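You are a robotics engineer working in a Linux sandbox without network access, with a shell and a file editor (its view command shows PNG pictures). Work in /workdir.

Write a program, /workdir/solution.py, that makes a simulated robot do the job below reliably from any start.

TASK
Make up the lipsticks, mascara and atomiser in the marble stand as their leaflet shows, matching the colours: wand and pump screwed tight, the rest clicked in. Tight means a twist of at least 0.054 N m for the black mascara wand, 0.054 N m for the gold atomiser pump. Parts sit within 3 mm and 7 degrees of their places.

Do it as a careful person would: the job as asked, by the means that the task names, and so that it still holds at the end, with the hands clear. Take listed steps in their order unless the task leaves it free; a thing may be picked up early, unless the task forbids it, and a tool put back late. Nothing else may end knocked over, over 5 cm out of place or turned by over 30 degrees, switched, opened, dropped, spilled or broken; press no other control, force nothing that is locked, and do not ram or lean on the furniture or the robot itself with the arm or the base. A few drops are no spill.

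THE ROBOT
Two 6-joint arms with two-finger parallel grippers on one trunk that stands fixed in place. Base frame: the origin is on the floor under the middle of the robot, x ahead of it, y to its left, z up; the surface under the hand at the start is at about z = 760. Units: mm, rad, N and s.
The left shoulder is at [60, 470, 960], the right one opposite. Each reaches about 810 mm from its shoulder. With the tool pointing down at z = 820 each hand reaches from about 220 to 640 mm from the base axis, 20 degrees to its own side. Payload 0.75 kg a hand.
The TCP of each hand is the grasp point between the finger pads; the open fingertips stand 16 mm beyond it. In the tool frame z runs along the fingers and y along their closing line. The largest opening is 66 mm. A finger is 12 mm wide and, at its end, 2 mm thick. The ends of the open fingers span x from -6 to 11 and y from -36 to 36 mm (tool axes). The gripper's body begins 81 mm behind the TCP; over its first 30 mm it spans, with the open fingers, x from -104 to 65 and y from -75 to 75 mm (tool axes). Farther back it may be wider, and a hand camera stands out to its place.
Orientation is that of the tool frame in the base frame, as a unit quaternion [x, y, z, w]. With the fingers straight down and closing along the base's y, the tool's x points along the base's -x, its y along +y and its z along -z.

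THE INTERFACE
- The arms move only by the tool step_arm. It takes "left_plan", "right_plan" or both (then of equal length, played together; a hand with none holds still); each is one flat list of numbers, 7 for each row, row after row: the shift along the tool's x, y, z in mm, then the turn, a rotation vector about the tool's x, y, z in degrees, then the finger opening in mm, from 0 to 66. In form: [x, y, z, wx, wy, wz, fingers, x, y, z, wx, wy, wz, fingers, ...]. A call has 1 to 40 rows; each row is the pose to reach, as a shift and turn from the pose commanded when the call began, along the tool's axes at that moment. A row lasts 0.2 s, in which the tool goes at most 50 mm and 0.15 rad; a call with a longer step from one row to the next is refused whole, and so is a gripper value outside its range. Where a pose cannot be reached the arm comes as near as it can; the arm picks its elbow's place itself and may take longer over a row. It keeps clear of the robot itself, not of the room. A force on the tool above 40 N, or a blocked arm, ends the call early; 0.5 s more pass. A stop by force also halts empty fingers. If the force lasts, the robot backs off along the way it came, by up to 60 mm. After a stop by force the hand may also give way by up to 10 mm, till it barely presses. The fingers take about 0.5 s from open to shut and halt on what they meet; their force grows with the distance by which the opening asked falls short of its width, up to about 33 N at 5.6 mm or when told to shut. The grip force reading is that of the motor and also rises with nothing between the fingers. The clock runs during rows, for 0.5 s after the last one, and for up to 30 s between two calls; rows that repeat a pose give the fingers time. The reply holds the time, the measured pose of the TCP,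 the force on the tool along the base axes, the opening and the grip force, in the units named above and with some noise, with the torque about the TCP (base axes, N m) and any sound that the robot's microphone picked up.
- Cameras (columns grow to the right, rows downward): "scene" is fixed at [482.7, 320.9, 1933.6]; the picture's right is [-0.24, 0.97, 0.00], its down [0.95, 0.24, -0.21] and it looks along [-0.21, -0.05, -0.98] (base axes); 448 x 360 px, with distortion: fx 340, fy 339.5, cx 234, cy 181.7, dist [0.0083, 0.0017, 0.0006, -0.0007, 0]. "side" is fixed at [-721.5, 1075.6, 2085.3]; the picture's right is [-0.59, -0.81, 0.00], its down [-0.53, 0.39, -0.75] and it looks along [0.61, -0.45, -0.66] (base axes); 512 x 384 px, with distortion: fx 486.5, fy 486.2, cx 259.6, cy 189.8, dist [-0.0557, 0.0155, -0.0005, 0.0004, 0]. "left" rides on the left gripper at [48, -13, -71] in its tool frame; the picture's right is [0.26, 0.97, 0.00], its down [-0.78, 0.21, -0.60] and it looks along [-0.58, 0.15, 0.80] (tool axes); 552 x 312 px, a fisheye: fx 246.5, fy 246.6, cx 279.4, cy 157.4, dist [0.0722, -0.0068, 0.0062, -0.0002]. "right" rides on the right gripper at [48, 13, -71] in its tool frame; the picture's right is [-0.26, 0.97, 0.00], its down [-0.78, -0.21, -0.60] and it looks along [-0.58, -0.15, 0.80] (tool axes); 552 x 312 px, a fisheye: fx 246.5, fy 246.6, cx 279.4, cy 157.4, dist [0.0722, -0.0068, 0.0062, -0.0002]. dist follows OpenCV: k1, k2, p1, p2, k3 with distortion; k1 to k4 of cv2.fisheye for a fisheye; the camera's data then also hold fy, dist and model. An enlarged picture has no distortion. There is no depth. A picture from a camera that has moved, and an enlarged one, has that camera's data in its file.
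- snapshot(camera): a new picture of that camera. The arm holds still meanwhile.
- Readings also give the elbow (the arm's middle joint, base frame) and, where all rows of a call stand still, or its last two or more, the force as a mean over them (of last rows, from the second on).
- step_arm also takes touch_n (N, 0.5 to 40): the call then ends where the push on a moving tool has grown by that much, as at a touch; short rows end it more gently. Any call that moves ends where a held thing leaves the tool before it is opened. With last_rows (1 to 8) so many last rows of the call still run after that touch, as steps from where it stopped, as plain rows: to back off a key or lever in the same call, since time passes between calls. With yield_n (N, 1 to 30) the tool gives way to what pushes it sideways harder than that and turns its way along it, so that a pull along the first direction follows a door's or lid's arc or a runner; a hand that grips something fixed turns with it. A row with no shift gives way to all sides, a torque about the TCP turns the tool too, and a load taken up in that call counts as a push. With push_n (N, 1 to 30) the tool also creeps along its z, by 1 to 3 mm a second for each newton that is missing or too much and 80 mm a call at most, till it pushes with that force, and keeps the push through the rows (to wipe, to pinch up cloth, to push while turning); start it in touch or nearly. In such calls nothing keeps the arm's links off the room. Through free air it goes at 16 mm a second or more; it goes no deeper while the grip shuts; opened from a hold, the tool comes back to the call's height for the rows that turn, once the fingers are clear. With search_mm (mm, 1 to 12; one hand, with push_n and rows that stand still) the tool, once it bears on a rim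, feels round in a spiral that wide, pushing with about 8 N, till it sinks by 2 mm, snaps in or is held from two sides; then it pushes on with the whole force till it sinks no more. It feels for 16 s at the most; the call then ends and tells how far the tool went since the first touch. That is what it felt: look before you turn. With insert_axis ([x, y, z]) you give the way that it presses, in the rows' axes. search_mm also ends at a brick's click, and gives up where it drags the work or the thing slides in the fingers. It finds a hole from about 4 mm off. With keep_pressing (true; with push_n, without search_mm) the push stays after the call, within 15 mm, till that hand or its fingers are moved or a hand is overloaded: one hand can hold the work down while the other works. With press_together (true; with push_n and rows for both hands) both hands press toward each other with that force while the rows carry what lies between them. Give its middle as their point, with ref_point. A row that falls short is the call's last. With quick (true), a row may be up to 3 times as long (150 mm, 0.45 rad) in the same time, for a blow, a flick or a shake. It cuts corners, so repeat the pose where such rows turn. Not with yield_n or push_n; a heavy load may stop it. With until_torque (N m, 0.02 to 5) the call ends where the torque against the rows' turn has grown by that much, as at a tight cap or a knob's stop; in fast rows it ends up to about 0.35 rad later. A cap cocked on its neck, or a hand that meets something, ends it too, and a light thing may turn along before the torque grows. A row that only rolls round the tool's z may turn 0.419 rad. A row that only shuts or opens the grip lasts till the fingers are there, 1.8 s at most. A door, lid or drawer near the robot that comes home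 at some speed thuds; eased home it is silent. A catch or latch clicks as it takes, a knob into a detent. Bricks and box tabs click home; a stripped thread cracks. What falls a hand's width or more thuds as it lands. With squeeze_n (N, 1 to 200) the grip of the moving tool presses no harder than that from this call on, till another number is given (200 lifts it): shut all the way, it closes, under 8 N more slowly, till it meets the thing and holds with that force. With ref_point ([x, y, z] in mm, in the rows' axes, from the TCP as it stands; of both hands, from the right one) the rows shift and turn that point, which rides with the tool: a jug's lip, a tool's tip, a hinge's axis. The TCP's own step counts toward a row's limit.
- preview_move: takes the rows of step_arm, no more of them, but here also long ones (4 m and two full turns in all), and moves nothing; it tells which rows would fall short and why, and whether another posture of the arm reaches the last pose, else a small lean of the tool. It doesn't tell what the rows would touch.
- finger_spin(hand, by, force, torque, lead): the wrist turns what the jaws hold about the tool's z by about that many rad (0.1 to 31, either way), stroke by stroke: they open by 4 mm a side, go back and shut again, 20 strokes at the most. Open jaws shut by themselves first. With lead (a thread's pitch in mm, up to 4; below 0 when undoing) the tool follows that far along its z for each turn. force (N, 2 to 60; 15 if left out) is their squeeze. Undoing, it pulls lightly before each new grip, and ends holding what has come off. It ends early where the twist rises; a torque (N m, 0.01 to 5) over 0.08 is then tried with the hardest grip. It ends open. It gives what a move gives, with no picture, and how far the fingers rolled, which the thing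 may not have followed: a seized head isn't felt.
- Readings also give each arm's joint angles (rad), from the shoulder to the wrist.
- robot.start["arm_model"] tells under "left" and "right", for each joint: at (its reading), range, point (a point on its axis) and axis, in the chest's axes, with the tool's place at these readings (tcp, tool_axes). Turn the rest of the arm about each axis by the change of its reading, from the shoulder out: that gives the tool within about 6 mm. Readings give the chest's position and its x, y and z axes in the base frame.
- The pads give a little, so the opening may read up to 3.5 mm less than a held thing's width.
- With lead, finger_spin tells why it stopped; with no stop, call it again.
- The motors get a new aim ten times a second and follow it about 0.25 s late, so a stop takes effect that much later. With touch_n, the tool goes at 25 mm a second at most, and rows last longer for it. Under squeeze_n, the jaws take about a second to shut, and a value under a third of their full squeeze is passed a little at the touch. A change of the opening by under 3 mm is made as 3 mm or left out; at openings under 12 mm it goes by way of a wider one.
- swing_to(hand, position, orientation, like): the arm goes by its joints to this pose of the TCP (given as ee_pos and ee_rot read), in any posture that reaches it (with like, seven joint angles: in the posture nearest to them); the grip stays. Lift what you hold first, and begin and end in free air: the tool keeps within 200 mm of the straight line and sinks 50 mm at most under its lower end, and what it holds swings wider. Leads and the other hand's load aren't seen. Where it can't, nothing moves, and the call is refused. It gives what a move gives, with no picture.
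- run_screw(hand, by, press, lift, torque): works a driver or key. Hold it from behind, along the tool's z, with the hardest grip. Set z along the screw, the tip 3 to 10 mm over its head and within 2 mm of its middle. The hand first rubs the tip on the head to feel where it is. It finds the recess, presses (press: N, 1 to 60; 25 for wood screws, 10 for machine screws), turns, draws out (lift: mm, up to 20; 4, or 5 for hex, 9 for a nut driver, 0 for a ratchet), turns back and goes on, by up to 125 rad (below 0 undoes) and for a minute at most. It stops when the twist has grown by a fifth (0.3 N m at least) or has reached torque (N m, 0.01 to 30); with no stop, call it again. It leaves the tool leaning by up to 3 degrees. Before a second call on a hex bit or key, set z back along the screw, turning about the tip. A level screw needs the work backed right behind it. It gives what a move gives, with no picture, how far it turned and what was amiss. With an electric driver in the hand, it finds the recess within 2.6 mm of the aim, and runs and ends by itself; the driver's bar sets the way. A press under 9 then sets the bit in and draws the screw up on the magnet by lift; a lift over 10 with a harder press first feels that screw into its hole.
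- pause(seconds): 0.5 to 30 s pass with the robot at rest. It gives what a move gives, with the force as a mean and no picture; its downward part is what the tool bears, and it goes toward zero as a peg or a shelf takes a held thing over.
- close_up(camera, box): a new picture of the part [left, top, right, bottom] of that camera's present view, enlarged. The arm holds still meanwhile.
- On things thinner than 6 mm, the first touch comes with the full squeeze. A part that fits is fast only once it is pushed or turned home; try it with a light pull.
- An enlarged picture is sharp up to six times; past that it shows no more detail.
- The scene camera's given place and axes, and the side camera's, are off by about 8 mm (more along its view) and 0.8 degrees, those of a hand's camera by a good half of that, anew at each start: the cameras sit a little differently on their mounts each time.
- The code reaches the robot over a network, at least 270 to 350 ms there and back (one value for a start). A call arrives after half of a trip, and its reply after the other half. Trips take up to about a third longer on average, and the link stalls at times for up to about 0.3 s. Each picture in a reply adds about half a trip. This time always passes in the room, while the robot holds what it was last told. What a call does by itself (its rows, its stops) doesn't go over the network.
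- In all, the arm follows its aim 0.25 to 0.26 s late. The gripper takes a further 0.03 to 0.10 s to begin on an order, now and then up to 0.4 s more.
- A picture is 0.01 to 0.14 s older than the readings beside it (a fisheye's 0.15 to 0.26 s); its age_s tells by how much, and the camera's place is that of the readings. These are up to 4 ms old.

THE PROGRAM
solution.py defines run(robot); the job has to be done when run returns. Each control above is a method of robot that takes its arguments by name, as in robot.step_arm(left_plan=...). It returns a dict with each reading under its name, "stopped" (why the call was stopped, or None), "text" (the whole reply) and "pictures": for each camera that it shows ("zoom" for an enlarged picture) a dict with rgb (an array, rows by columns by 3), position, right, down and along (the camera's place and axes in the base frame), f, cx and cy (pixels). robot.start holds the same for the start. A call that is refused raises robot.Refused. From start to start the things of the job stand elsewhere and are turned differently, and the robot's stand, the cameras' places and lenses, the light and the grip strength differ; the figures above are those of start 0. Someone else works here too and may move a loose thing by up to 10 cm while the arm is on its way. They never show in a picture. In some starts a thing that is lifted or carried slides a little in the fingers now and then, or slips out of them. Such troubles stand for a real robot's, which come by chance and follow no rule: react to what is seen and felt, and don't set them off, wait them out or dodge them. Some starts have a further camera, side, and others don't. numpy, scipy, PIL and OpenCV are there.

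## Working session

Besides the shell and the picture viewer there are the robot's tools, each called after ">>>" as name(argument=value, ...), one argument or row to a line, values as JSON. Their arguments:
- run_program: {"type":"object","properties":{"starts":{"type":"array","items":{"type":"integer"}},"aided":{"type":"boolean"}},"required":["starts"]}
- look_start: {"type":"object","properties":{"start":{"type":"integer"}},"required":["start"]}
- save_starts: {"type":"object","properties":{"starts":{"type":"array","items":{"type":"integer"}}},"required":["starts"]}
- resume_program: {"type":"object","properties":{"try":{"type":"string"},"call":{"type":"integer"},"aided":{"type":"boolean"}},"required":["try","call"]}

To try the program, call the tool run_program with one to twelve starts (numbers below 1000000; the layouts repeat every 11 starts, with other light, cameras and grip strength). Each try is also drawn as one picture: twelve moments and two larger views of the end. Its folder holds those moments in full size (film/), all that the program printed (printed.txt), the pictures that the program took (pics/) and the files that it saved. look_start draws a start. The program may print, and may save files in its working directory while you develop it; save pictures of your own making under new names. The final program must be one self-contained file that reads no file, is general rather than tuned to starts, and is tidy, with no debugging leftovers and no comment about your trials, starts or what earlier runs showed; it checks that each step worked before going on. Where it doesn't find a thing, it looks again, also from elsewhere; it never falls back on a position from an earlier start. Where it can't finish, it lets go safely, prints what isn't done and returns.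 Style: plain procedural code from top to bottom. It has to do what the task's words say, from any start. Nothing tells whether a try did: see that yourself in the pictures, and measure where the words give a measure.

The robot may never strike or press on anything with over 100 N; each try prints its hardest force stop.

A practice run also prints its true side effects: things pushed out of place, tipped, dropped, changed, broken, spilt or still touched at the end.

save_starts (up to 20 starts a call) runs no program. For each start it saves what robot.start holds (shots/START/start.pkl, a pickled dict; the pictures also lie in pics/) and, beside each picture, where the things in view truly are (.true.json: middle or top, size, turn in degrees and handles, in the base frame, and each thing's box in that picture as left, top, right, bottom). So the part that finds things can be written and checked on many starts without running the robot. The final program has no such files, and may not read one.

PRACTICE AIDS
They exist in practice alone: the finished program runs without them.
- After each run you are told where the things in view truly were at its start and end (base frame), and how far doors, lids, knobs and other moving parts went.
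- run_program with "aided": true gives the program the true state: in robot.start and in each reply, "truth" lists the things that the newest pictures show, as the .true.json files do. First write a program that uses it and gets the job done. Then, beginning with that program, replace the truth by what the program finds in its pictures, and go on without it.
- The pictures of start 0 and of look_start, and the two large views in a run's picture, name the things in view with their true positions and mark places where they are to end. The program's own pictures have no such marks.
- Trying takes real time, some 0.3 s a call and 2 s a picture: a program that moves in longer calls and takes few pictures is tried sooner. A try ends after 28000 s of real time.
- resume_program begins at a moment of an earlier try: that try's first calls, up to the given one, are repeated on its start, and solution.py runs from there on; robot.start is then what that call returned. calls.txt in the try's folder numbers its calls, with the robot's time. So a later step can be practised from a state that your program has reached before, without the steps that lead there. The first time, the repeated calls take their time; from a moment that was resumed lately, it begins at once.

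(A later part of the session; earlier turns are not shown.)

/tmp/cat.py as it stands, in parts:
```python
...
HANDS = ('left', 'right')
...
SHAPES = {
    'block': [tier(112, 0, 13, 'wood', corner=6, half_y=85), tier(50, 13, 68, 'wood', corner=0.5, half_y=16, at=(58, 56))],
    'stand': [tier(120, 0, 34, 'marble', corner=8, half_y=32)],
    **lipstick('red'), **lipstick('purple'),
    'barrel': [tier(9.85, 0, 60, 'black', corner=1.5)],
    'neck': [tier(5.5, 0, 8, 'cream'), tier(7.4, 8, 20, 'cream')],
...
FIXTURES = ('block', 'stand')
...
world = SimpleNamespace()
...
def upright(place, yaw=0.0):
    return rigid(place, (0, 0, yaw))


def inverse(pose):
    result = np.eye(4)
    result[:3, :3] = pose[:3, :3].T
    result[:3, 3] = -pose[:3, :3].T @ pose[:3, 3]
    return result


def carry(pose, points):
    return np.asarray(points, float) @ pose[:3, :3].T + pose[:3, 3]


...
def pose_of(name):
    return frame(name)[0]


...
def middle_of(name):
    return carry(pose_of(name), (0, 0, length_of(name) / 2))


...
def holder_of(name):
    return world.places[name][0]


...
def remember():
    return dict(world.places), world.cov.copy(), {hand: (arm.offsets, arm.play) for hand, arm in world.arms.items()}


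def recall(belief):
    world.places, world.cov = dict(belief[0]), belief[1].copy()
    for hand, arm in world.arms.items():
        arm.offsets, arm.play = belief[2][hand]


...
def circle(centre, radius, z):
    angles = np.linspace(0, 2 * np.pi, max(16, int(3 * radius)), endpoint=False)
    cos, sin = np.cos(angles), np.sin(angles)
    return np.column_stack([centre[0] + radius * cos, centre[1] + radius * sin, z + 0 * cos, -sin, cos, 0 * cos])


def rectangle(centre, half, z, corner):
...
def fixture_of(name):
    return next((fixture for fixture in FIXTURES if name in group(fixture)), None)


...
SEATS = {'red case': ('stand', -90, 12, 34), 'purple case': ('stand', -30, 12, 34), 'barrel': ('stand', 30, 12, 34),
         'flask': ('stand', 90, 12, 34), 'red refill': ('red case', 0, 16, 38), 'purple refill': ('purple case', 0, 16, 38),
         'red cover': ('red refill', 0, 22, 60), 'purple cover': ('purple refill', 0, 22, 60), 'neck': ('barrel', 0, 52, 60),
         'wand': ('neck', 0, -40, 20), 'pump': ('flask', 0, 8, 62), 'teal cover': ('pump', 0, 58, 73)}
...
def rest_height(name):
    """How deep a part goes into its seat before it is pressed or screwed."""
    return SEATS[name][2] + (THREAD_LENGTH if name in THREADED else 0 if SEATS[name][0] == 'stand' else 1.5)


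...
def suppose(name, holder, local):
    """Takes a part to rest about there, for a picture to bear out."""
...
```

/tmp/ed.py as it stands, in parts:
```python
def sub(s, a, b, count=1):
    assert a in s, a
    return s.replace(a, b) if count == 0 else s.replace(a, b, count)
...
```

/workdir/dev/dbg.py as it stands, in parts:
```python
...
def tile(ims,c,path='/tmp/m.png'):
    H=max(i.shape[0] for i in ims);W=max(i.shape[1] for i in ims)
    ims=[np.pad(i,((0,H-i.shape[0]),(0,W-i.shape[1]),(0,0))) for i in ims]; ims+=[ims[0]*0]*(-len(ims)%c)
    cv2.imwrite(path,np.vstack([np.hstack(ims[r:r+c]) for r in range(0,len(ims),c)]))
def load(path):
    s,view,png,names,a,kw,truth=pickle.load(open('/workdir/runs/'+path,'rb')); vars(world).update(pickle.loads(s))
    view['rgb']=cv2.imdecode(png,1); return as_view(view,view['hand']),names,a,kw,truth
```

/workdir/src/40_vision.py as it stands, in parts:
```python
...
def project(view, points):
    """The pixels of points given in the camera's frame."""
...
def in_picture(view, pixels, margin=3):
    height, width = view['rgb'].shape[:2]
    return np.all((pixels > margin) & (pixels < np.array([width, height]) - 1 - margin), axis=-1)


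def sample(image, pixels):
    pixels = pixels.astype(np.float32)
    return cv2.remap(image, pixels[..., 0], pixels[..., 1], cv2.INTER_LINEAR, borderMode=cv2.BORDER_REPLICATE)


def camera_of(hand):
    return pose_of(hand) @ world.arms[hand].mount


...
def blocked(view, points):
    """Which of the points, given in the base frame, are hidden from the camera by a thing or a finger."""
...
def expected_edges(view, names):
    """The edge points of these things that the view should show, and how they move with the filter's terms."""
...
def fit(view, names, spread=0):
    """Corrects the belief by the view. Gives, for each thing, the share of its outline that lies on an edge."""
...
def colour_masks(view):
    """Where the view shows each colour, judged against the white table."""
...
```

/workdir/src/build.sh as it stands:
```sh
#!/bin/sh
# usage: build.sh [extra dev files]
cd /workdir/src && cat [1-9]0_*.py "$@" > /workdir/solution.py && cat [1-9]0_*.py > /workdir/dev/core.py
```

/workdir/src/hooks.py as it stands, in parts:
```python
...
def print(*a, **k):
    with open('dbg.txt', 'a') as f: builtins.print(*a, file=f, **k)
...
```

```bash
cd /workdir/src && cat 40_vision.py
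```

```text
# ---------------------------------------------------------------- fitting outlines to a picture

def project(view, points):
    """The pixels of points given in the camera's frame."""
    x, y, z = np.moveaxis(points, -1, 0)
    if view.get('model') == 'fisheye':
        radius = np.hypot(x, y) + 1e-9
        angle = np.arctan2(radius, z)
        scale = angle * np.polyval([*view['dist'][3::-1], 1], angle ** 2) / radius
    else:
        scale = 1 / np.maximum(z, 1e-3)
    return np.stack([view['cx'] + view['f'] * x * scale, view['cy'] + view.get('fy', view['f']) * y * scale], -1)


def in_picture(view, pixels, margin=3):
    height, width = view['rgb'].shape[:2]
    return np.all((pixels > margin) & (pixels < np.array([width, height]) - 1 - margin), axis=-1)


def sample(image, pixels):
    pixels = pixels.astype(np.float32)
    return cv2.remap(image, pixels[..., 0], pixels[..., 1], cv2.INTER_LINEAR, borderMode=cv2.BORDER_REPLICATE)


def camera_of(hand):
    return pose_of(hand) @ world.arms[hand].mount


def edge_pixels(view, points, directions):
    """For edge points in the camera's frame: their pixels, the edges' normals there, and the pixels' derivatives."""
    pixels = project(view, points)
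    slopes = np.stack([(project(view, points + 0.01 * step) - pixels) / 0.01 for step in np.eye(3)], -1)
    tangents = np.einsum('nij,nj->ni', slopes, directions)
    normals = tangents[:, ::-1] * [1, -1] / (np.linalg.norm(tangents, axis=1, keepdims=True) + 1e-12)
    return pixels, normals, slopes


def blocked(view, points):
    """Which of the points, given in the base frame, are hidden from the camera by a thing or a finger."""
    eye = camera_of(view['hand'])[:3, 3]
    solids = {name: [planes(prism) for prism in SHAPES[name]] for name in world.places}
    solids.update({hand: finger_solids(arm.gap) for hand, arm in world.arms.items()})
    result = np.zeros(len(points), bool)
    for name, pieces in solids.items():
        local = inverse(pose_of(name))
        result |= hidden(carry(local, eye), carry(local, points), pieces)
    return result


def expected_edges(view, names):
    """The edge points of these things that the view should show, and how they move with the filter's terms."""
    tool, tool_twists = frame(view['hand'])
    camera = tool @ world.arms[view['hand']].mount
    frames = [frame(name) for name in names]
    outlines = [outline(name, carry(inverse(pose), camera[:3, 3])) for name, (pose, _) in zip(names, frames)]
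    owners = np.repeat(np.arange(len(names)), [len(edges) for edges in outlines])
    points = np.vstack([carry(pose, edges[:, :3]) for edges, (pose, _) in zip(outlines, frames)])
    directions = np.vstack([edges[:, 3:] @ pose[:3, :3].T for edges, (pose, _) in zip(outlines, frames)])
    pixels, normals, slopes = edge_pixels(view, carry(inverse(camera), points), directions @ camera[:3, :3])
    seen = in_picture(view, pixels)
    seen[seen] = ~blocked(view, points[seen])
    slopes = slopes[seen] @ camera[:3, :3].T
    by_twist = np.concatenate([slopes, np.cross(points[seen, None], slopes)], axis=2)
    moves = by_twist @ np.array([twists - tool_twists for _, twists in frames])[owners[seen]]
    return SimpleNamespace(pixels=pixels[seen], normals=normals[seen], moves=moves, owners=owners[seen])


def find_edges(view, pixels, normals, reach):
    """How far along each normal the nearest strong edge lies, and how strong it is."""
    steps = np.arange(-reach - 1, reach + 1.01, 0.5)
    along = normals[:, ::-1] * [1, -1]
    profile = sum(sample(view['smooth'], (pixels + k * along)[:, None] + steps[:, None] * normals[:, None])
                  for k in (-1, 0, 1)) / 3
    slope = np.linalg.norm(profile[:, 2:] - profile[:, :-2], axis=2)
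    peaks = slope[:, 1:-1] * (slope[:, 1:-1] >= slope[:, :-2]) * (slope[:, 1:-1] > slope[:, 2:])
    best = (peaks * np.exp(-0.7 * (steps[2:-2] / reach) ** 2)).argmax(1)
    before, peak, after = (slope[np.arange(len(best)), best + k] for k in range(3))
    refined = 0.25 * (before - after) / np.minimum(before - 2 * peak + after, -1e-6)
    return steps[best + 2] + refined.clip(-0.5, 0.5), np.where(peaks.max(1) > 0, peak, 0)


def grain_of(view):
    """At each pixel, the doubled direction of the edge there, as long as the edge is clear, up to 1."""
    dx, dy = (cv2.Sobel(cv2.GaussianBlur(view['smooth'], (0, 0), 0.8), -1, *order) / 8 for order in ((1, 0), (0, 1)))
    return np.dstack([(dx * dx - dy * dy).sum(2), 2 * (dx * dy).sum(2)]) / ((dx * dx + dy * dy).sum(2) + 15)[..., None]


def doubled(normals):
    return np.column_stack([normals[:, 0] ** 2 - normals[:, 1] ** 2, 2 * normals[:, 0] * normals[:, 1]])


def agreement(grain, pixels, normals, weights=None):
    """For each set of pixels, how well the picture's edges there have these normals."""
    return np.average(np.einsum('tnk,nk->tn', sample(grain, pixels), doubled(normals)), axis=1, weights=weights)


def balance(normals):
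    """Weights that let the edges along an outline and those across it count alike, so that mere stripes score nothing."""
    ways = doubled(normals)
    along = ways @ np.linalg.eigh(ways.T @ ways)[1][:, -1] > 0
    return 1 / np.where(along, along.sum(), (~along).sum())


def search_edges(view, names, spread):
    """The filter's terms that lay the outlines best on the picture's edges, moving them by about spread pixels."""
    edges = expected_edges(view, names)
    if len(edges.pixels) < 10:
        return np.zeros(TERMS)
    keep = slice(None, None, 1 + len(edges.pixels) // 300)
    pixels, normals, moves = edges.pixels[keep], edges.normals[keep], edges.moves[keep]
    root = np.linalg.cholesky(world.cov)
    effects = moves.reshape(-1, TERMS) @ root
    variances, modes = np.linalg.eigh(effects.T @ effects / len(pixels))
    modes = root @ modes[:, -8:] * np.minimum(1, spread * view['zoom'] / np.sqrt(variances[-8:].clip(1e-12)))
    moves = (moves @ modes).astype(np.float32)
    grain, random, best = grain_of(view), np.random.default_rng(0), np.zeros((1, 8))
    for scatter, blur, count in ((1.2, 2.0, 4000), (0.5, 1.5, 1500), (0.3, 1.0, 1500), (0.15, 1.0, 1500), (0.08, 0.5, 1500)):
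        trials = np.vstack([best, best[random.integers(len(best), size=count)] + random.normal(0, scatter, (count, 8))])
        places = pixels + (moves @ trials.T.astype(np.float32)).transpose(2, 0, 1)
        scores = agreement(cv2.GaussianBlur(grain, (0, 0), blur * view['zoom']), places, normals) - 0.002 * (trials ** 2).sum(1)
        best = trials[np.argsort(-scores)[:30]]
    return modes @ best[0]


def fit(view, names, spread=0):
    """Corrects the belief by the view. Gives, for each thing, the share of its outline that lies on an edge."""
    total = search_edges(view, names, spread) if spread else np.zeros(TERMS)
    correct(total)
    prior = np.linalg.inv(world.cov)
    for reach in np.array([4, 3, 2, 1.5, 1.5]) * view['zoom']:
        edges = expected_edges(view, names)
        if len(edges.pixels) < 10:
            return dict.fromkeys([*names, 'all'], 0.0)
        offsets, strengths = find_edges(view, edges.pixels, edges.normals, reach)
        rows = np.einsum('ni,nik->nk', edges.normals, edges.moves)
        step = np.zeros(TERMS)
        for power in (1, 1, 2, 2):
            misfits = offsets - rows @ step
            weights = np.clip(strengths / 6, 0, 1) ** 2 / (1 + (misfits / (0.3 * reach)) ** 2) ** power / view['zoom'] ** 2
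            information = prior + (rows.T * weights) @ rows
            step = np.linalg.solve(information, (rows.T * weights) @ offsets - prior @ total)
        correct(step)
        total = total + step
    world.cov = np.linalg.inv(information)
    world.cov = (world.cov + world.cov.T) / 2
    good = (np.abs(offsets - rows @ step) < 0.6 * view['zoom']) & (strengths > 2.5)
    shares = {name: good[edges.owners == i].sum() / max(12, np.sum(edges.owners == i)) for i, name in enumerate(names)}
    return {**shares, 'all': good.sum() / max(30, len(good))}


def as_view(picture, hand):
    smooth = cv2.GaussianBlur(picture['rgb'].astype(np.float32), (0, 0), 0.7)
    return {**picture, 'hand': hand, 'smooth': smooth, 'zoom': max(1.0, np.sqrt(picture['f'] / 250))}


def calibrate_mount(hand, views):
    """Finds how the camera sits on its hand from views of the empty fingers, each given with their gap."""
    nominal = inverse(rigid(*MOUNTS[hand]))
    across = np.arange(-9, 9.1)
    shifts = np.stack(np.meshgrid(across, across, np.arange(-14, 14.1, 2)), -1).reshape(-1, 3)
    scores = 0
    for view, gap in views:
        edges = finger_outline(gap)
        points = carry(nominal, edges[:, :3])
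        pixels, normals, _ = edge_pixels(view, points, edges[:, 3:] @ nominal[:3, :3].T)
        outward = pixels - np.repeat(pixels.reshape(2, -1, 2).mean(1), len(pixels) // 2, axis=0)
        normals *= np.sign((outward * normals).sum(1))[:, None]
        light, places = np.log(view['smooth'].max(2) + 15), project(view, points + shifts[:, None])
        scores += np.clip(sample(light, places + 2 * normals) - sample(light, places - 2 * normals), -0.5, 0.6).mean(1)
    error, prior = np.r_[shifts[scores.argmax()], 0, 0, 0], 1 / np.square([3, 3, 5, .005, .005, .005])
    for reach in (4, 3, 2, 2, 2):
        to_camera = rigid(error[:3], error[3:]) @ nominal
        information, pull = np.diag(prior), -prior * error
        for view, gap in views:
            edges = finger_outline(gap)
            points = carry(to_camera, edges[:, :3])
            pixels, normals, slopes = edge_pixels(view, points, edges[:, 3:] @ to_camera[:3, :3].T)
            offsets, strengths = find_edges(view, pixels, normals, reach)
            weights = (np.clip(strengths / 10, 0, 1) / (1 + (offsets / (0.4 * reach)) ** 2)) ** 2
            rows = np.einsum('ni,nik->nk', normals, slopes)
            rows = np.hstack([rows, np.cross(points, rows)])
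            information += (rows.T * weights) @ rows
            pull += (rows.T * weights) @ offsets
        error += np.linalg.solve(information, pull)
    world.arms[hand].mount = inverse(rigid(error[:3], error[3:]) @ nominal)


# ---------------------------------------------------------------- finding things by their colours

def colour_masks(view):
    """Where the view shows each colour, judged against the white table."""
    image = view['smooth']
    dimmest = image.min(2)
    low, high = np.percentile(dimmest[dimmest > 0.3 * np.percentile(dimmest, 97)], [40, 90])
    white = np.median(image[(dimmest >= low) & (dimmest <= high)], axis=0)
    hue, saturation, value = cv2.split(cv2.cvtColor(image / white.astype(np.float32), cv2.COLOR_RGB2HSV))

    def near(middle, width):
        return np.abs((hue - middle + 180) % 360 - 180) < width

    return {'white': (saturation < .08) & (value > .55),
            'cream': (saturation < .16) & (value > .55),
            'marble': near(20, 28) & (saturation >= .08) & (saturation < .33) & (value > .5),
            'wood': near(26, 14) & (saturation >= .33) & (value > .12),
            'black': (value < .33) & (saturation * value < .06),
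            'gold': near(40, 12) & (saturation > .45) & (value > .3),
            'red': near(356, 14) & (saturation > .45) & (value > .2),
            'purple': near(283, 30) & (saturation > .25) & (saturation * value > .08),
            'teal': near(178, 22) & (saturation > .3) & (saturation * value > .1)}


def colour_probes(name):
    """Points in the frame of the block or the stand, with the colour expected there and a weight."""
    base = SHAPES[name][0]
    rim = [rectangle((0, 0), base.half + margin, base.top, 0)[::2, :3] for margin in (-6, 10)]
    probes = [(point, base.colour, 1.0) for point in rim[0]] + [(point, base.colour, -1.0) for point in rim[1]]
    if name == 'stand':
        for colour, (x, _) in SOCKETS.items():
            probes += [((x, DOT_Y, base.top), colour, 4.0), ((x, 0, base.top), 'white', -2.0)]
    for part in group(name)[1:]:
        prism = SHAPES[part][-1]
        inside = carry(inverse(pose_of(name)) @ pose_of(part), (0, 0, prism.top - 8))
        probes.append((inside, prism.colour, 4.0))
    return probes


def colour_search(view, probes, yaws, count):
    """The places and turns on the table at which the probes meet their colours best."""
    cell, margin = 4.0, 40
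    camera = camera_of(view['hand'])
    grid = np.stack(np.meshgrid(np.arange(60, 900, cell), np.arange(-540, 620, cell), indexing='ij'), -1)
    masks, layers = colour_masks(view), {}
    for point, colour, _ in probes:
        key = (colour, round(point[2] / 4) * 4)
        if key not in layers:
            pixels = project(view, carry(inverse(camera), np.dstack([grid, np.full(grid.shape[:2], TABLE_Z + key[1])])))
            layer = sample(masks[colour].astype(np.float32), pixels) * in_picture(view, pixels)
            layers[key] = cv2.GaussianBlur(layer.astype(np.float32), (0, 0), 0.8)
    rows, columns = np.subtract(grid.shape[:2], 2 * margin)
    scores = np.zeros((len(yaws), rows, columns), np.float32)
    for score, yaw in zip(scores, yaws):
        turned = carry(upright((0, 0, 0), yaw), [point for point, _, _ in probes])
        for (i, j), (point, colour, weight) in zip(np.round(turned[:, :2] / cell).astype(int) + margin, probes):
            score += weight * layers[colour, round(point[2] / 4) * 4][i:i + rows, j:j + columns]
    found = []
    for _ in range(count):
        k, i, j = np.unravel_index(scores.argmax(), scores.shape)
        found.append(upright((*grid[i + margin, j + margin], 0), yaws[k]))
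        scores[np.cos(yaws - yaws[k]) > np.cos(0.3), max(0, i - 4):i + 5, max(0, j - 4):j + 5] = -np.inf
    return found


def evidence(view, names, share):
    """By how many points a fitted outline lies on edges more often than it would by chance."""
    return (share - 0.4) * len(expected_edges(view, names).pixels)


def find_fixture(view, name):
    """Looks for the block or the stand anywhere in the view. Tells whether it was found."""
    before, tries = remember(), []

    def try_at(local):
        put(name, 'table', local, (30, 30, 0.5, .001, .001, 0.2))
        share = fit(view, group(name), spread=4)['all']
        tries.append((share, len(tries), evidence(view, group(name), share), remember()))
        recall(before)

    for local in colour_search(view, colour_probes(name), np.radians(np.arange(0, 360, 4)), 4):
        try_at(local)
    best = max(tries)[-1][0][name][1]
    for along in (-60, 60):  # the rows repeat, so a fit may be one place off
        try_at(best @ rigid((along, 0, 0)))
    found = [tried for tried in tries if tried[2] > 15]
    if found:
        recall(max(found)[-1])
    return bool(found)


def search_table(view, name, stances, centres, step):
    """The poses, best first and with scores, at which a part fits the view within 19 mm of these places on the table."""
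    camera, across = camera_of(view['hand']), np.arange(-19, 20, step)
    to_camera, eye = inverse(camera), camera[:3, 3]
    shifts = np.stack(np.meshgrid(across, across, [0]), -1).reshape(-1, 3)
    grain, masks = cv2.GaussianBlur(grain_of(view), (0, 0), 0.8 * view['zoom']), colour_masks(view)
    prisms = [prism for prism in SHAPES[name] if prism.colour != 'cream' and prism.half[0] > 4] or SHAPES[name]
    colours = {prism.colour: cv2.GaussianBlur(masks[prism.colour].astype(np.float32), (0, 0), 1) for prism in prisms}
    found = []
    for centre in centres:
        places = centre + shifts + (0, 0, 8)
        free = in_picture(view, project(view, carry(to_camera, places)), 8) & (places[:, 0] > TABLE_X)
        free &= np.min([distance_to(fixture, places) for fixture in FIXTURES], axis=0) > 6
        free &= ~blocked(view, places)
        for stance in stances if free.any() else []:
            pose = rigid(centre) @ stance
            tint = np.mean([sample(colours[prism.colour], project(view, carry(to_camera, carry(
                pose, np.linspace((0, 0, prism.bottom + 2), (0, 0, prism.top - 2), 5)) + shifts[free, None]))).mean(1)
                for prism in prisms], axis=0)
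            tried = shifts[free][tint > 0.25]
            if len(tried):
                local_eye = carry(inverse(pose), eye)
                edges = outline(name, local_eye)
                edges = edges[~hidden(local_eye, edges[:, :3], [planes(prism) for prism in SHAPES[name]])]
                points = carry(pose, edges[:, :3])
                normals = edge_pixels(view, carry(to_camera, points), edges[:, 3:] @ (to_camera @ pose)[:3, :3].T)[1]
                scores = agreement(grain, project(view, carry(to_camera, points + tried[:, None])), normals, balance(normals))
                scores += 0.3 * tint[tint > 0.25]
                found.append((scores.max(), rigid(tried[scores.argmax()]) @ pose))
    return sorted(found, key=lambda candidate: -candidate[0])
```

```bash
cd /workdir; cat dev/dbg.py; echo ----; cat dev/tl.py; echo ----; cat dev/sum.sh; echo ---; cat /tmp/ed.py; echo ---; cat dev/t4.py; ls runs/033_start10 runs/034_start10 | head -70; nproc; free -g
```

```text
import core, pickle, time, sys, json, glob
from core import *
np.set_printoptions(suppress=True, linewidth=200, precision=2)
def draw(view,names,k=2):
    e=expected_edges(view,names)
    im=cv2.resize(view['rgb'][:,:,::-1],None,fx=k,fy=k,interpolation=cv2.INTER_CUBIC)
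    if len(e.pixels):
        off,st=find_edges(view,e.pixels,e.normals,1.5*view['zoom'])
        for uv,r,s in zip(e.pixels,off,st):
            cv2.circle(im,tuple(np.round(((uv+.5)*k-.5)*16).astype(int).tolist()),14,(0,255,0) if abs(r)<0.6*view['zoom'] and s>2.5 else (255,0,255),-1,cv2.LINE_AA,4)
    return im
def tile(ims,c,path='/tmp/m.png'):
    H=max(i.shape[0] for i in ims);W=max(i.shape[1] for i in ims)
    ims=[np.pad(i,((0,H-i.shape[0]),(0,W-i.shape[1]),(0,0))) for i in ims]; ims+=[ims[0]*0]*(-len(ims)%c)
    cv2.imwrite(path,np.vstack([np.hstack(ims[r:r+c]) for r in range(0,len(ims),c)]))
def load(path):
    s,view,png,names,a,kw,truth=pickle.load(open('/workdir/runs/'+path,'rb')); vars(world).update(pickle.loads(s))
    view['rgb']=cv2.imdecode(png,1); return as_view(view,view['hand']),names,a,kw,truth
----
import sys, cv2, numpy as np
# tl.py cols width files...
c,W=int(sys.argv[1]),int(sys.argv[2]); ims=[]
for f in sys.argv[3:]:
    i=cv2.imread(f); i=cv2.resize(i,(W,int(i.shape[0]*W/i.shape[1])),interpolation=cv2.INTER_AREA); cv2.putText(i,f[-22:],(4,14),0,.45,(0,255,255),1); ims.append(i)
ims+=[ims[0][:1]*0]*(-len(ims)%c); rows=[]
for r in range(0,len(ims),c):
    H=max(i.shape[0] for i in ims[r:r+c]); rows.append(np.hstack([np.pad(i,((0,H-i.shape[0]),(0,0),(0,0))) for i in ims[r:r+c]]))
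cv2.imwrite('/tmp/m.png',np.vstack(rows))
----
#!/bin/sh
for d in "$@"; do echo "=== $d"; grep -v "^  fit\|lowered\|aimed\|at grasp\|in hand\|set down\|MARK hover\|MARK round\|stroke\|heard: snap\|pushed 12\|from the side" $d/dbg.txt | sed 's/np.float64//g' | cut -c1-170 | head -${N:-70}; done
---
def sub(s, a, b, count=1):
    assert a in s, a
    return s.replace(a, b) if count == 0 else s.replace(a, b, count)
def between(s, a, b, new):
    i = s.index(a); j = s.index(b, i); return s[:i] + new + s[j:]
---
from dbg import *
def layout(s,done=9):
    S=pickle.load(open(f'../shots/{s}/start.pkl','rb')); set_up(SimpleNamespace(start=S))
    d=json.load(open(f'../shots/{s}/pics/000_scene.true.json')); T={t['name']:t for t in [v for v in d.values() if isinstance(v,list)][0]}
    for n,k in (('stand','marble stand'),('block','refill block')): put(n,'table',upright((*T[k]['centre'][:2],0),np.radians(T[k]['yaw'])),np.ones(6))
    seats={'red case': ('stand', -90, 12), 'purple case': ('stand', -30, 12), 'barrel': ('stand', 30, 12),'flask': ('stand', 90, 12), 'red refill': ('red case', 0, 16), 'purple refill': ('purple case', 0, 16),'red cover': ('red refill', 0, 22), 'purple cover': ('purple refill', 0, 22), 'neck': ('barrel', 0, 52),'wand':('barrel',0,12)}
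    for n in list(seats)[:done]: put(n,seats[n][0],upright((seats[n][1],0,seats[n][2])),np.ones(6))
def ik(hand,tool):
    best=None; p=carry(tool,(0,0,-200))-world.arms[hand].points[1]
    w=np.arctan2(p[1],p[0])*(1 if hand=='right' else -1); out=[]
    for q in ([w,.3,1.3,0,1.4,0],[w,.3,1.3,1.4,.8,-1.4],[w,.3,1.3,-1.4,.8,1.4],[w,.3,1.3,0,-.6,0],[w,.3,1.3,0,.6,3],[w,.3,1.3,0,-.6,3]):
        a=joints_for(hand,tool,np.array(q,float))
        if a is not None and not any(np.abs(a-b).max()<.01 for b in out): out.append(a)
    return sorted(out,key=lambda a:abs(a[3]))
if __name__=='__main__':
  for name,h,done in (('wand',56,9),('pump',51,10)):
    for s in range(11):
        layout(s,done); print(name,s,pose_of(name)[:2,3],end=': ')
        for roll in (0,np.pi):
          for tilt in (50,65,80):
            o=[]
            for yaw in range(-30,100,10):
                tool=upright(pose_of(name)[:3,3])@pointing((0,0,h),np.radians(yaw),np.radians(tilt))@rigid(turn=(0,0,roll))@rigid(-PAD)
                a=ik('right',tool)
                if a: o.append((round(clearance(tool,33,[name]),1),yaw,round(a[0][4],1)))
            print(f'r{roll:.0f}t{tilt}',tuple(map(float,max(o))) if o else None,end=' ')
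        print()
runs/033_start10:
calls.txt
dbg.txt
film.png
fits
log.pkl
printed.txt
solution.py
state_119.pkl
state_134.pkl
state_175.pkl
state_190.pkl
state_22.pkl
state_232.pkl
state_246.pkl
state_286.pkl
state_303.pkl
state_340.pkl
state_356.pkl
state_395.pkl
state_413.pkl
state_455.pkl
state_475.pkl
state_505.pkl
state_525.pkl
state_559.pkl
state_577.pkl
state_613.pkl
state_62.pkl
state_641.pkl
state_691.pkl
state_73.pkl
state_760.pkl
state_803.pkl
state_817.pkl

runs/034_start10:
calls.txt
dbg.txt
film.png
fits
log.pkl
printed.txt
solution.py
state_529.pkl
state_532.pkl
state_623.pkl
state_633.pkl
state_657.pkl
state_693.pkl
state_763.pkl
state_785.pkl
state_820.pkl
state_891.pkl
2
               total        used        free      shared  buff/cache   available
Mem:               3           0           3           0           0           3
Swap:              0           0           0
```

```bash
cd /workdir; rm -rf runs/0[01]*/fits runs/02*/fits runs/030*/fits runs/031*/fits runs/032*/fits runs/0[012]*/state_*.pkl runs/0[012]*/log.pkl; du -sh runs; cd src; python3 - <<'E'
exec(open('/tmp/ed.py').read())
s=open('40_vision.py').read()
s=sub(s,'''def colour_probes(name):''','''def tint_of(view, name):
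    """The share of a part's visible surface, as it is believed to lie, that shows the part's colours in the view."""
    pose, to_camera, masks, hits = pose_of(name), inverse(camera_of(view['hand'])), colour_masks(view), []
    for prism in SHAPES[name]:
        rings = [(prism.half, z) for z in np.linspace(prism.bottom + 2, prism.top - 2, 2 + int(prism.top - prism.bottom) // 6)]
        points = carry(pose, np.vstack([(circle(prism.at, half[0], z) if prism.round else
                                         rectangle(prism.at, half, z, prism.corner))[:, :3] for half, z in rings]))
        pixels = project(view, carry(to_camera, points))
        seen = in_picture(view, pixels) & ~blocked(view, points) & (prism.half[0] > 4)
        hits += list(sample(masks[prism.colour].astype(np.float32), pixels[None])[0, seen])
    return np.mean(hits) if len(hits) > 10 else 0.5


def colour_probes(name):''')
open('40_vision.py','w').write(s)
E
./build.sh hooks.py x3.py; cd ../dev; cat > t21.py <<'E'
from dbg import *
import collections
pres=collections.defaultdict(list); absent=collections.defaultdict(list)
for run in sys.argv[1:]:
  for f in sorted(glob.glob(f'/workdir/runs/{run}/fits/*.pkl')):
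    view,names,a,kw,truth=load(f[len('/workdir/runs/'):])
    n=names[-1]
    if n in FIXTURES: continue
    world.fast=getattr(world,'fast',set())
    h=holder_of(n)
    if h in HANDS and view['zoom']>1.1: continue
    if h=='block' and np.random.rand()<.7: continue
    s=fit(view,names,*a,**kw)[n]
    if h not in HANDS:
        pres[n,h if h in('table','block') else 'seat',view['zoom']>1.1].append((round(s,2),round(tint_of(view,n),2),f[-22:]))
    elif len(names)>1 and view['zoom']<1.1:
        b=remember()
        for m,(ho,al,ht,_) in SEATS.items():
            if holder_of(m)=='block' and (ho=='stand' or fixture_of(ho)=='stand') and np.random.rand()<.5:
                suppose(m,ho,upright((al,0,rest_height(m)))); 
                if len(expected_edges(view,[m]).pixels)>20:
                    sh=fit(view,[m],spread=4)[m]; absent[m].append((round(sh,2),round(tint_of(view,m),2),f[-22:]))
                recall(b)
for k in sorted(pres):
    v=np.array([p[:2] for p in pres[k]]); print('P',k,len(v),'share',np.percentile(v[:,0],[0,50]),'tint',np.percentile(v[:,1],[0,10,50]),pres[k][v[:,1].argmin()][2])
for k in sorted(absent):
    v=np.array([p[:2] for p in absent[k]]); print('A',k,len(v),'share',np.percentile(v[:,0],[50,100]),'tint',np.percentile(v[:,1],[50,90,100]),absent[k][v[:,1].argmax()][2])
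E
time python3 t21.py 033_start10 033_start12 033_start14 033_start8
```

```text
709M	runs
P ('barrel', 'block', False) 2 share [0.55 0.57] tint [0. 0. 0.] 3_start10/fits/059.pkl
P ('barrel', 'seat', False) 95 share [0.   0.25] tint [0.07 0.44 0.5 ] 33_start8/fits/105.pkl
P ('barrel', 'seat', np.True_) 32 share [0.   0.55] tint [0.02 0.02 0.08] 3_start10/fits/360.pkl
P ('barrel', 'table', False) 16 share [0.47 0.69] tint [0.01 0.02 0.06] 3_start10/fits/070.pkl
P ('flask', 'block', False) 2 share [0.63 0.73] tint [0.73 0.73 0.75] 3_start12/fits/084.pkl
P ('flask', 'seat', np.True_) 6 share [0.68 0.69] tint [0.48 0.48 0.59] 3_start12/fits/102.pkl
P ('flask', 'table', False) 17 share [0.53 0.64] tint [0.25 0.29 0.35] 3_start14/fits/107.pkl
P ('neck', 'block', False) 5 share [0.   0.14] tint [0.  0.  0.5] 3_start10/fits/236.pkl
P ('neck', 'seat', False) 10 share [0.  0.1] tint [0.5  0.5  0.54] 3_start10/fits/196.pkl
P ('neck', 'seat', np.True_) 6 share [0.   0.35] tint [0.5  0.5  0.69] 3_start12/fits/243.pkl
P ('neck', 'table', False) 73 share [0.   0.38] tint [0.17 0.57 1.  ] 3_start10/fits/206.pkl
P ('neck', 'table', np.True_) 30 share [0.11 0.33] tint [0.   0.12 0.93] 3_start10/fits/287.pkl
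P ('pump', 'block', False) 17 share [0.   0.41] tint [0.02 0.33 0.67] 3_start12/fits/005.pkl
P ('pump', 'seat', False) 6 share [0.58 0.61] tint [0.36 0.37 0.39] 3_start14/fits/254.pkl
P ('pump', 'seat', np.True_) 8 share [0.6  0.68] tint [0.29 0.33 0.41] 3_start14/fits/252.pkl
P ('pump', 'table', False) 4 share [0.52 0.55] tint [0.5  0.55 0.68] 3_start12/fits/260.pkl
P ('purple case', 'block', False) 5 share [0.68 0.78] tint [0.   0.04 0.38] 3_start14/fits/037.pkl
P ('purple case', 'seat', False) 13 share [0.   0.72] tint [0.  0.4 0.5] 3_start14/fits/053.pkl
P ('purple case', 'seat', np.True_) 12 share [0.76 0.96] tint [0.   0.01 0.46] 3_start14/fits/092.pkl
P ('purple case', 'table', False) 24 share [0.11 0.73] tint [0.   0.01 0.22] 3_start10/fits/049.pkl
P ('purple case', 'table', np.True_) 1 share [0.79 0.79] tint [0.54 0.54 0.54] 3_start14/fits/060.pkl
P ('purple cover', 'block', False) 3 share [0.61 0.67] tint [0.06 0.08 0.14] 33_start8/fits/180.pkl
P ('purple cover', 'seat', np.True_) 4 share [0.77 0.78] tint [0.29 0.3  0.33] 33_start8/fits/198.pkl
P ('purple cover', 'table', False) 16 share [0.58 0.69] tint [0.   0.   0.04] 3_start10/fits/172.pkl
P ('purple refill', 'block', False) 1 share [0.35 0.35] tint [0.73 0.73 0.73] 3_start10/fits/120.pkl
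P ('purple refill', 'seat', False) 1 share [0. 0.] tint [0. 0. 0.] 33_start8/fits/139.pkl
P ('purple refill', 'seat', np.True_) 4 share [0.6 0.6] tint [0.37 0.38 0.41] 3_start12/fits/142.pkl
P ('purple refill', 'table', False) 22 share [0.06 0.43] tint [0.   0.06 0.28] 33_start8/fits/142.pkl
P ('purple refill', 'table', np.True_) 1 share [0.6 0.6] tint [0.54 0.54 0.54] 33_start8/fits/146.pkl
P ('red case', 'block', False) 4 share [0.73 0.81] tint [0.56 0.62 0.78] 3_start10/fits/018.pkl
P ('red case', 'seat', False) 16 share [0.5  0.77] tint [0.5  0.58 0.86] 3_start14/fits/043.pkl
P ('red case', 'seat', np.True_) 12 share [0.93 0.97] tint [0.33 0.39 0.73] 3_start12/fits/055.pkl
P ('red case', 'table', False) 16 share [0.44 0.69] tint [0.01 0.02 0.18] 3_start10/fits/028.pkl
P ('red cover', 'block', False) 5 share [0.68 0.79] tint [0.46 0.48 0.62] 33_start8/fits/159.pkl
P ('red cover', 'seat', np.True_) 4 share [0.78 0.83] tint [0.43 0.44 0.45] 3_start12/fits/162.pkl
P ('red cover', 'table', False) 16 share [0.47 0.68] tint [0.   0.01 0.04] 3_start12/fits/155.pkl
P ('red refill', 'block', False) 1 share [0.51 0.51] tint [0.88 0.88 0.88] 3_start14/fits/118.pkl
P ('red refill', 'seat', np.True_) 4 share [0.55 0.6 ] tint [0.41 0.42 0.45] 33_start8/fits/126.pkl
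P ('red refill', 'table', False) 16 share [0.3  0.39] tint [0.18 0.18 0.27] 3_start10/fits/109.pkl
P ('teal cover', 'block', False) 1 share [0.62 0.62] tint [0.8 0.8 0.8] 3_start14/fits/260.pkl
P ('teal cover', 'seat', np.True_) 2 share [0.76 0.81] tint [0.41 0.43 0.49] 3_start10/fits/361.pkl
P ('teal cover', 'table', False) 8 share [0.56 0.67] tint [0.02 0.03 0.22] 3_start14/fits/270.pkl
P ('wand', 'block', False) 2 share [0.64 0.64] tint [0.03 0.03 0.03] 3_start12/fits/203.pkl
P ('wand', 'seat', False) 15 share [0.   0.71] tint [0.01 0.02 0.06] 3_start12/fits/248.pkl
P ('wand', 'seat', np.True_) 14 share [0.39 0.79] tint [0.07 0.09 0.14] 3_start12/fits/244.pkl
A barrel 7 share [0.24 0.33] tint [0.03 0.13 0.14] 33_start8/fits/031.pkl
A flask 10 share [0.18 0.31] tint [0. 0. 0.] 3_start10/fits/053.pkl
A neck 22 share [0.17 0.34] tint [0.14 0.86 0.98] 3_start14/fits/132.pkl
A pump 13 share [0.25 0.46] tint [0.11 0.25 0.34] 3_start12/fits/159.pkl
A purple case 4 share [0.4  0.64] tint [0. 0. 0.] 3_start10/fits/031.pkl
A purple cover 10 share [0.32 0.47] tint [0.26 0.32 0.5 ] 33_start8/fits/164.pkl
A purple refill 11 share [0.3  0.42] tint [0.   0.36 0.42] 3_start10/fits/116.pkl
A red cover 7 share [0.24 0.37] tint [0.12 0.28 0.32] 3_start12/fits/139.pkl
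A red refill 14 share [0.26 0.38] tint [0.   0.19 0.26] 3_start12/fits/052.pkl
real	2m31.375s
user	4m54.233s
sys	0m3.682s
```

```bash
cd /workdir/dev; cat > t22.py <<'E'
from dbg import *
ims=[]
for f in sys.argv[1:]:
    view,names,a,kw,truth=load(f); n=names[-1]; fit(view,names,*a,**kw)
    m=colour_masks(view)[SHAPES[n][-1].colour]
    c=project(view,carry(inverse(camera_of(view['hand'])),middle_of(n))).astype(int); r=int(50*view['zoom']**2)
    im=view['rgb'][:,:,::-1]; mm=np.dstack([m*255]*3).astype(np.uint8)
    cut=lambda i: cv2.resize(np.pad(i,((r,r),(r,r),(0,0)))[c[1]:c[1]+2*r,c[0]:c[0]+2*r],(250,250))
    ims+=[cut(im),cut(mm)]; print(f,n,tint_of(view,n),view['rgb'][c[1],c[0]])
tile(ims,6)
E
python3 t22.py 033_start12/fits/155.pkl 033_start10/fits/172.pkl 033_start10/fits/070.pkl 033_start10/fits/028.pkl 033_start14/fits/092.pkl 033_start10/fits/360.pkl 033_start14/fits/270.pkl 033_start12/fits/244.pkl 033_start10/fits/049.pkl
```

```text
033_start12/fits/155.pkl red cover 0.0034246575 [66 12 11]
033_start10/fits/172.pkl purple cover 0.0006421233 [68 56 67]
033_start10/fits/070.pkl barrel 0.012803819 [68 69 66]
033_start10/fits/028.pkl red case 0.01135077 [66 11 11]
033_start14/fits/092.pkl purple case 0.0 [231 240 240]
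033_start10/fits/360.pkl barrel 0.016805014 [74 67 60]
033_start14/fits/270.pkl teal cover 0.02367847 [11 42 39]
033_start12/fits/244.pkl wand 0.06829017 [37 35 33]
033_start10/fits/049.pkl purple case 4.340278e-05 [36 17 36]
```

View /tmp/m.png

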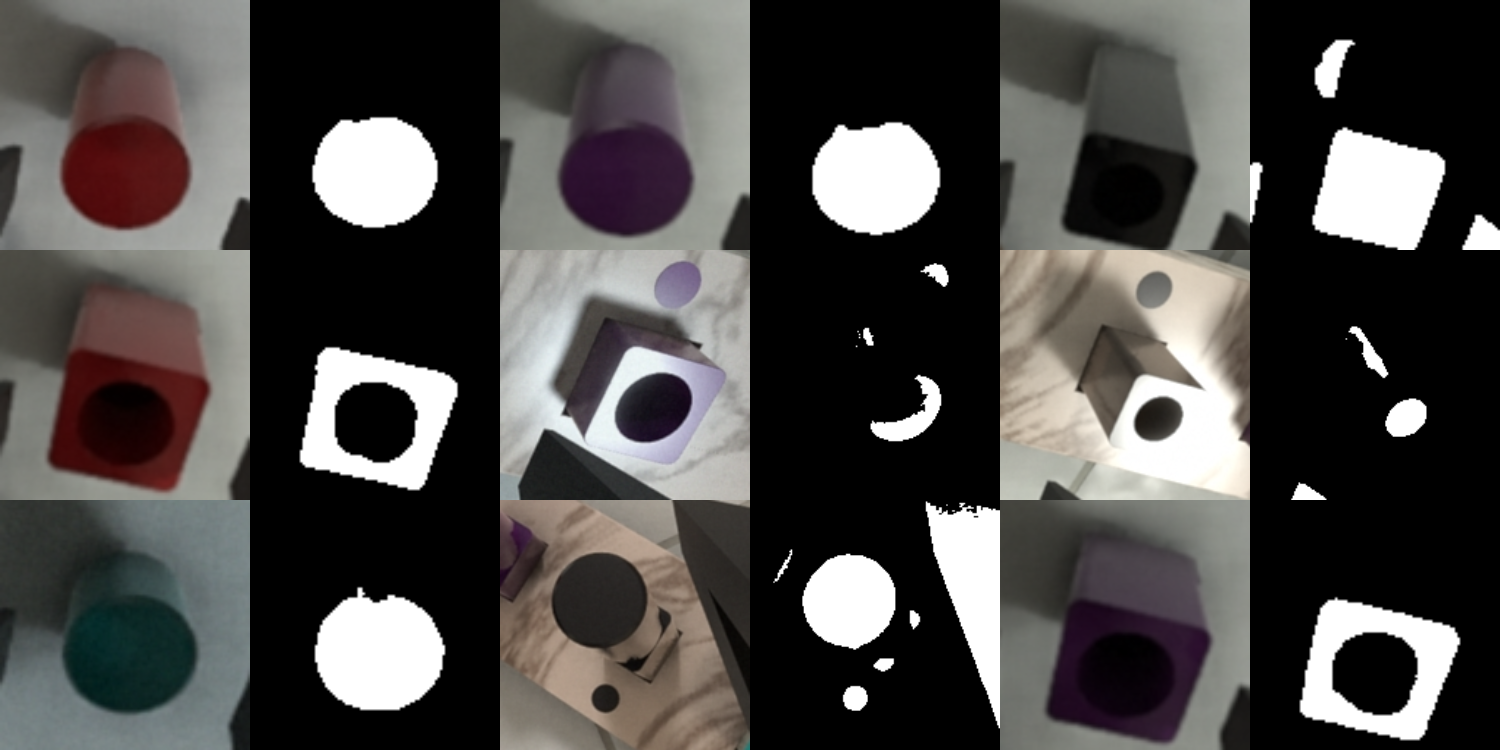

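```bash
cd /workdir/src; cp ../old/src_036/40_vision.py .; cd ../runs; grep -h "Trouble\|TEXT" 0*/dbg.txt | grep -v "heard: snap" | cut -c1-200 | sed 's/#[0-9]*//' | sort | uniq -c | sort -rn | head -40; grep -h "confirm\|candidate\|found" 033*/dbg.txt 034*/dbg.txt | cut -c1-200| head -30
```

```text
     10 Trouble: the stand is nowhere to be seen
      4 Trouble: the neck lies out of reach
      4 Trouble: the left hand cannot reach [520.  84. 933.]
      2 Trouble: the stand is not where it was
      2 Trouble: the neck is not where it was
      2     raise Trouble(f'the {hand} hand missed the {name}')
      1 Trouble: the wand does not go in
      1 Trouble: the right hand cannot reach [369.  59. 902.]
      1 Trouble: the purple case is not where it was
      1 Trouble: the purple case does not go in
      1 Trouble: the left hand finds no place for the wand
      1 Trouble: the left hand cannot reach [543.  30. 933.]
      1 Trouble: the left hand cannot reach [520.  85. 935.]
      1 Trouble: the left hand cannot reach [519.  84. 933.]
      1 <run_path>.Trouble: the left hand missed the red refill
      1 <run_path>.Trouble: the left hand missed the purple case
      1 <run_path>.Trouble: the barrel does not go in
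      1     step_arm TEXT ['the left tool went since the first touch: [2.8, -1.3, -5.7]', 'stopped in row 3 (left hand): it sank and bears again, or is held from two sides; the commanded pose is now th']
      1     step_arm TEXT ['the left tool went since the first touch: [1.7, -0.2, -16.5]', 'stopped in row 3 (left hand): it sank and bears again, or is held from two sides; the commanded pose is now th']
      1     step_arm TEXT ['the left tool went since the first touch: [1.5, -0.5, -17.0]', 'stopped in row 3 (left hand): it sank and bears again, or is held from two sides; the commanded pose is now th']
      1     step_arm TEXT ['the left tool went since the first touch: [0.9, -0.8, -5.9]', 'stops so far: 1, the hardest at 45 N', 'stopped in row 3 (left hand): it sank and bears again, or is held from tw
      1     step_arm TEXT ['the left tool went since the first touch: [0.6, -0.5, -17.0]', 'stops so far: 1, the hardest at 45 N', 'stopped in row 3 (left hand): it sank and bears again, or is held from t
      1     step_arm TEXT ['the left tool went since the first touch: [0.3, 0.0, -5.8]', 'stopped in row 3 (left hand): it sank and bears again, or is held from two sides; the commanded pose is now th']
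      1     step_arm TEXT ['the left tool went since the first touch: [-4.4, 6.5, -16.3]', 'stopped in row 3 (left hand): it sank and bears again, or is held from two sides; the commanded pose is now th']
      1     step_arm TEXT ['the left tool went since the first touch: [-2.7, 2.4, -15.5]', 'stopped in row 3 (left hand): it sank and bears again, or is held from two sides; the commanded pose is now th']
      1     step_arm TEXT ['the left tool went since the first touch: [-1.6, -8.1, -18.9]', 'stops so far: 1, the hardest at 45 N', 'stopped in row 3 (left hand): it sank and bears again, or is held from 
      1     step_arm TEXT ['the left tool went since the first touch: [-1.1, 0.4, -5.5]', 'stopped in row 3 (left hand): it sank and bears again, or is held from two sides; the commanded pose is now th']
      1     step_arm TEXT ['the left tool went since the first touch: [-0.6, -0.2, -17.0]', 'stops so far: 1, the hardest at 45 N', 'stopped in row 3 (left hand): it sank and bears again, or is held from 
      1     step_arm TEXT ['stops so far: 7, the hardest at 44 N', 'stopped in row 6 (left hand): the force on the tool passed its limit at 42 N (the readings are from after the ']
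      1     step_arm TEXT ['stops so far: 6, the hardest at 44 N', 'stopped in row 4 (left hand): the force on the tool passed its limit at 40 N (the readings are from after the ']
      1     step_arm TEXT ['stops so far: 5, the hardest at 44 N', 'stopped in row 6 (left hand): the force on the tool passed its limit at 40 N (the readings are from after the ']
      1     step_arm TEXT ['stops so far: 4, the hardest at 44 N', 'stopped in row 6 (left hand): the force on the tool passed its limit at 44 N (the readings are from after the ']
      1     step_arm TEXT ['stops so far: 3, the hardest at 44 N', 'stopped in row 5 (left hand): the force on the tool passed its limit at 44 N (the readings are from after the ']
      1     step_arm TEXT ['stops so far: 2, the hardest at 43 N', 'stopped in row 6 (left hand): the force on the tool passed its limit at 41 N (the readings are from after the ']
      1     step_arm TEXT ['stops so far: 1, the hardest at 45 N', 'stopped in row 6 (left hand): the force on the tool passed its limit at 45 N (the readings are from after the ']
      1     step_arm TEXT ['stops so far: 1, the hardest at 43 N', 'stopped in row 6 (left hand): the force on the tool passed its limit at 43 N (the readings are from after the ']
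      1     step_arm TEXT ['stops so far: 1, the hardest at 40 N', 'stopped in row 6 (right hand): the force on the tool passed its limit at 40 N (the readings are from after the']
      1     step_arm TEXT ['stopped in row 4 (left hand): the held thing left the tool; the commanded pose is now the measured one']
      1     step_arm TEXT ['heard: thud, thud']
      1     step_arm TEXT ['heard: thud', 'stops so far: 1, the hardest at 45 N']
  candidate table [209.97  53.38 767.4 ] 1.6 0.49 0.58
  candidate table [218.06 124.77 767.4 ] 1.6 0.47 0.57
  candidate table [318.66 169.5  769.99] 0.0 0.37 0.35
found neck table [209.91  53.19 767.4 ] [-1.   -0.    0.01] [([328.0, 165.0, 767.0], 90)]
  candidate table [303.28  -8.31 767.41] 1.6 0.41 0.32
  candidate table [207.27  45.47 767.4 ] 1.6 0.36 0.29
  candidate table [211.52  10.15 767.37] 1.6 0.34 0.29
  candidate table [281.56 220.11 767.4 ] 1.6 0.5 0.08
  candidate table [276.56 160.62 767.4 ] 1.6 0.44 0.38
  candidate table [274.2  176.43 770.01] 0.0 0.37 0.35
  candidate table [ 193.25 -131.71  767.41] 1.6 0.61 0.66
found neck table [ 193.34 -131.43  767.44] [ 1.  0. -0.] [([328.0, 165.0, 767.0], 90)]
  candidate table [209.97 -81.75 767.41] 1.6 0.56 0.63
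found neck table [209.87 -81.77 767.42] [-1.   -0.    0.01] [([328.0, 165.0, 767.0], 90)]
  candidate table [ 310.29 -147.16  767.4 ] 1.6 0.36 0.3
  candidate table [216.21  -0.16 769.95] 0.0 0.27 0.2
  candidate table [ 210.32 -239.24  767.41] 1.6 0.26 0.3
  candidate table [209.25  57.78 767.38] 1.6 0.55 0.36
  candidate table [381.57  24.01 770.01] 0.0 0.37 0.39
  candidate table [178.84 -78.6  770.  ] 0.0 0.32 0.35
  candidate table [203.5  174.07 767.38] 1.6 0.55 0.44
  candidate table [198.62  53.33 770.01] 0.0 0.5 0.29
  candidate table [179.8  -13.79 769.98] 0.0 0.47 0.32
  candidate table [ 215.46 -111.68  767.39] 1.6 0.78 0.41
  candidate table [ 204.19 -143.34  767.4 ] 1.6 0.76 0.68
found neck table [ 204.38 -143.36  767.4 ] [-1.    0.02  0.  ] [([328.0, 165.0, 767.0], 90)]
  candidate table [379.65  82.12 778.97] 0.0 0.77 0.79
found purple case table [379.65  82.12 778.97] [0.   0.01 1.  ] [([380.0, 85.0, 779.0], 0)]
  candidate table [370.04  57.96 790.01] 0.0 0.61 0.6
found purple refill table [370.04  57.96 790.01] [-0.    0.01  1.  ] [([370.0, 63.0, 790.0], 0)]
```

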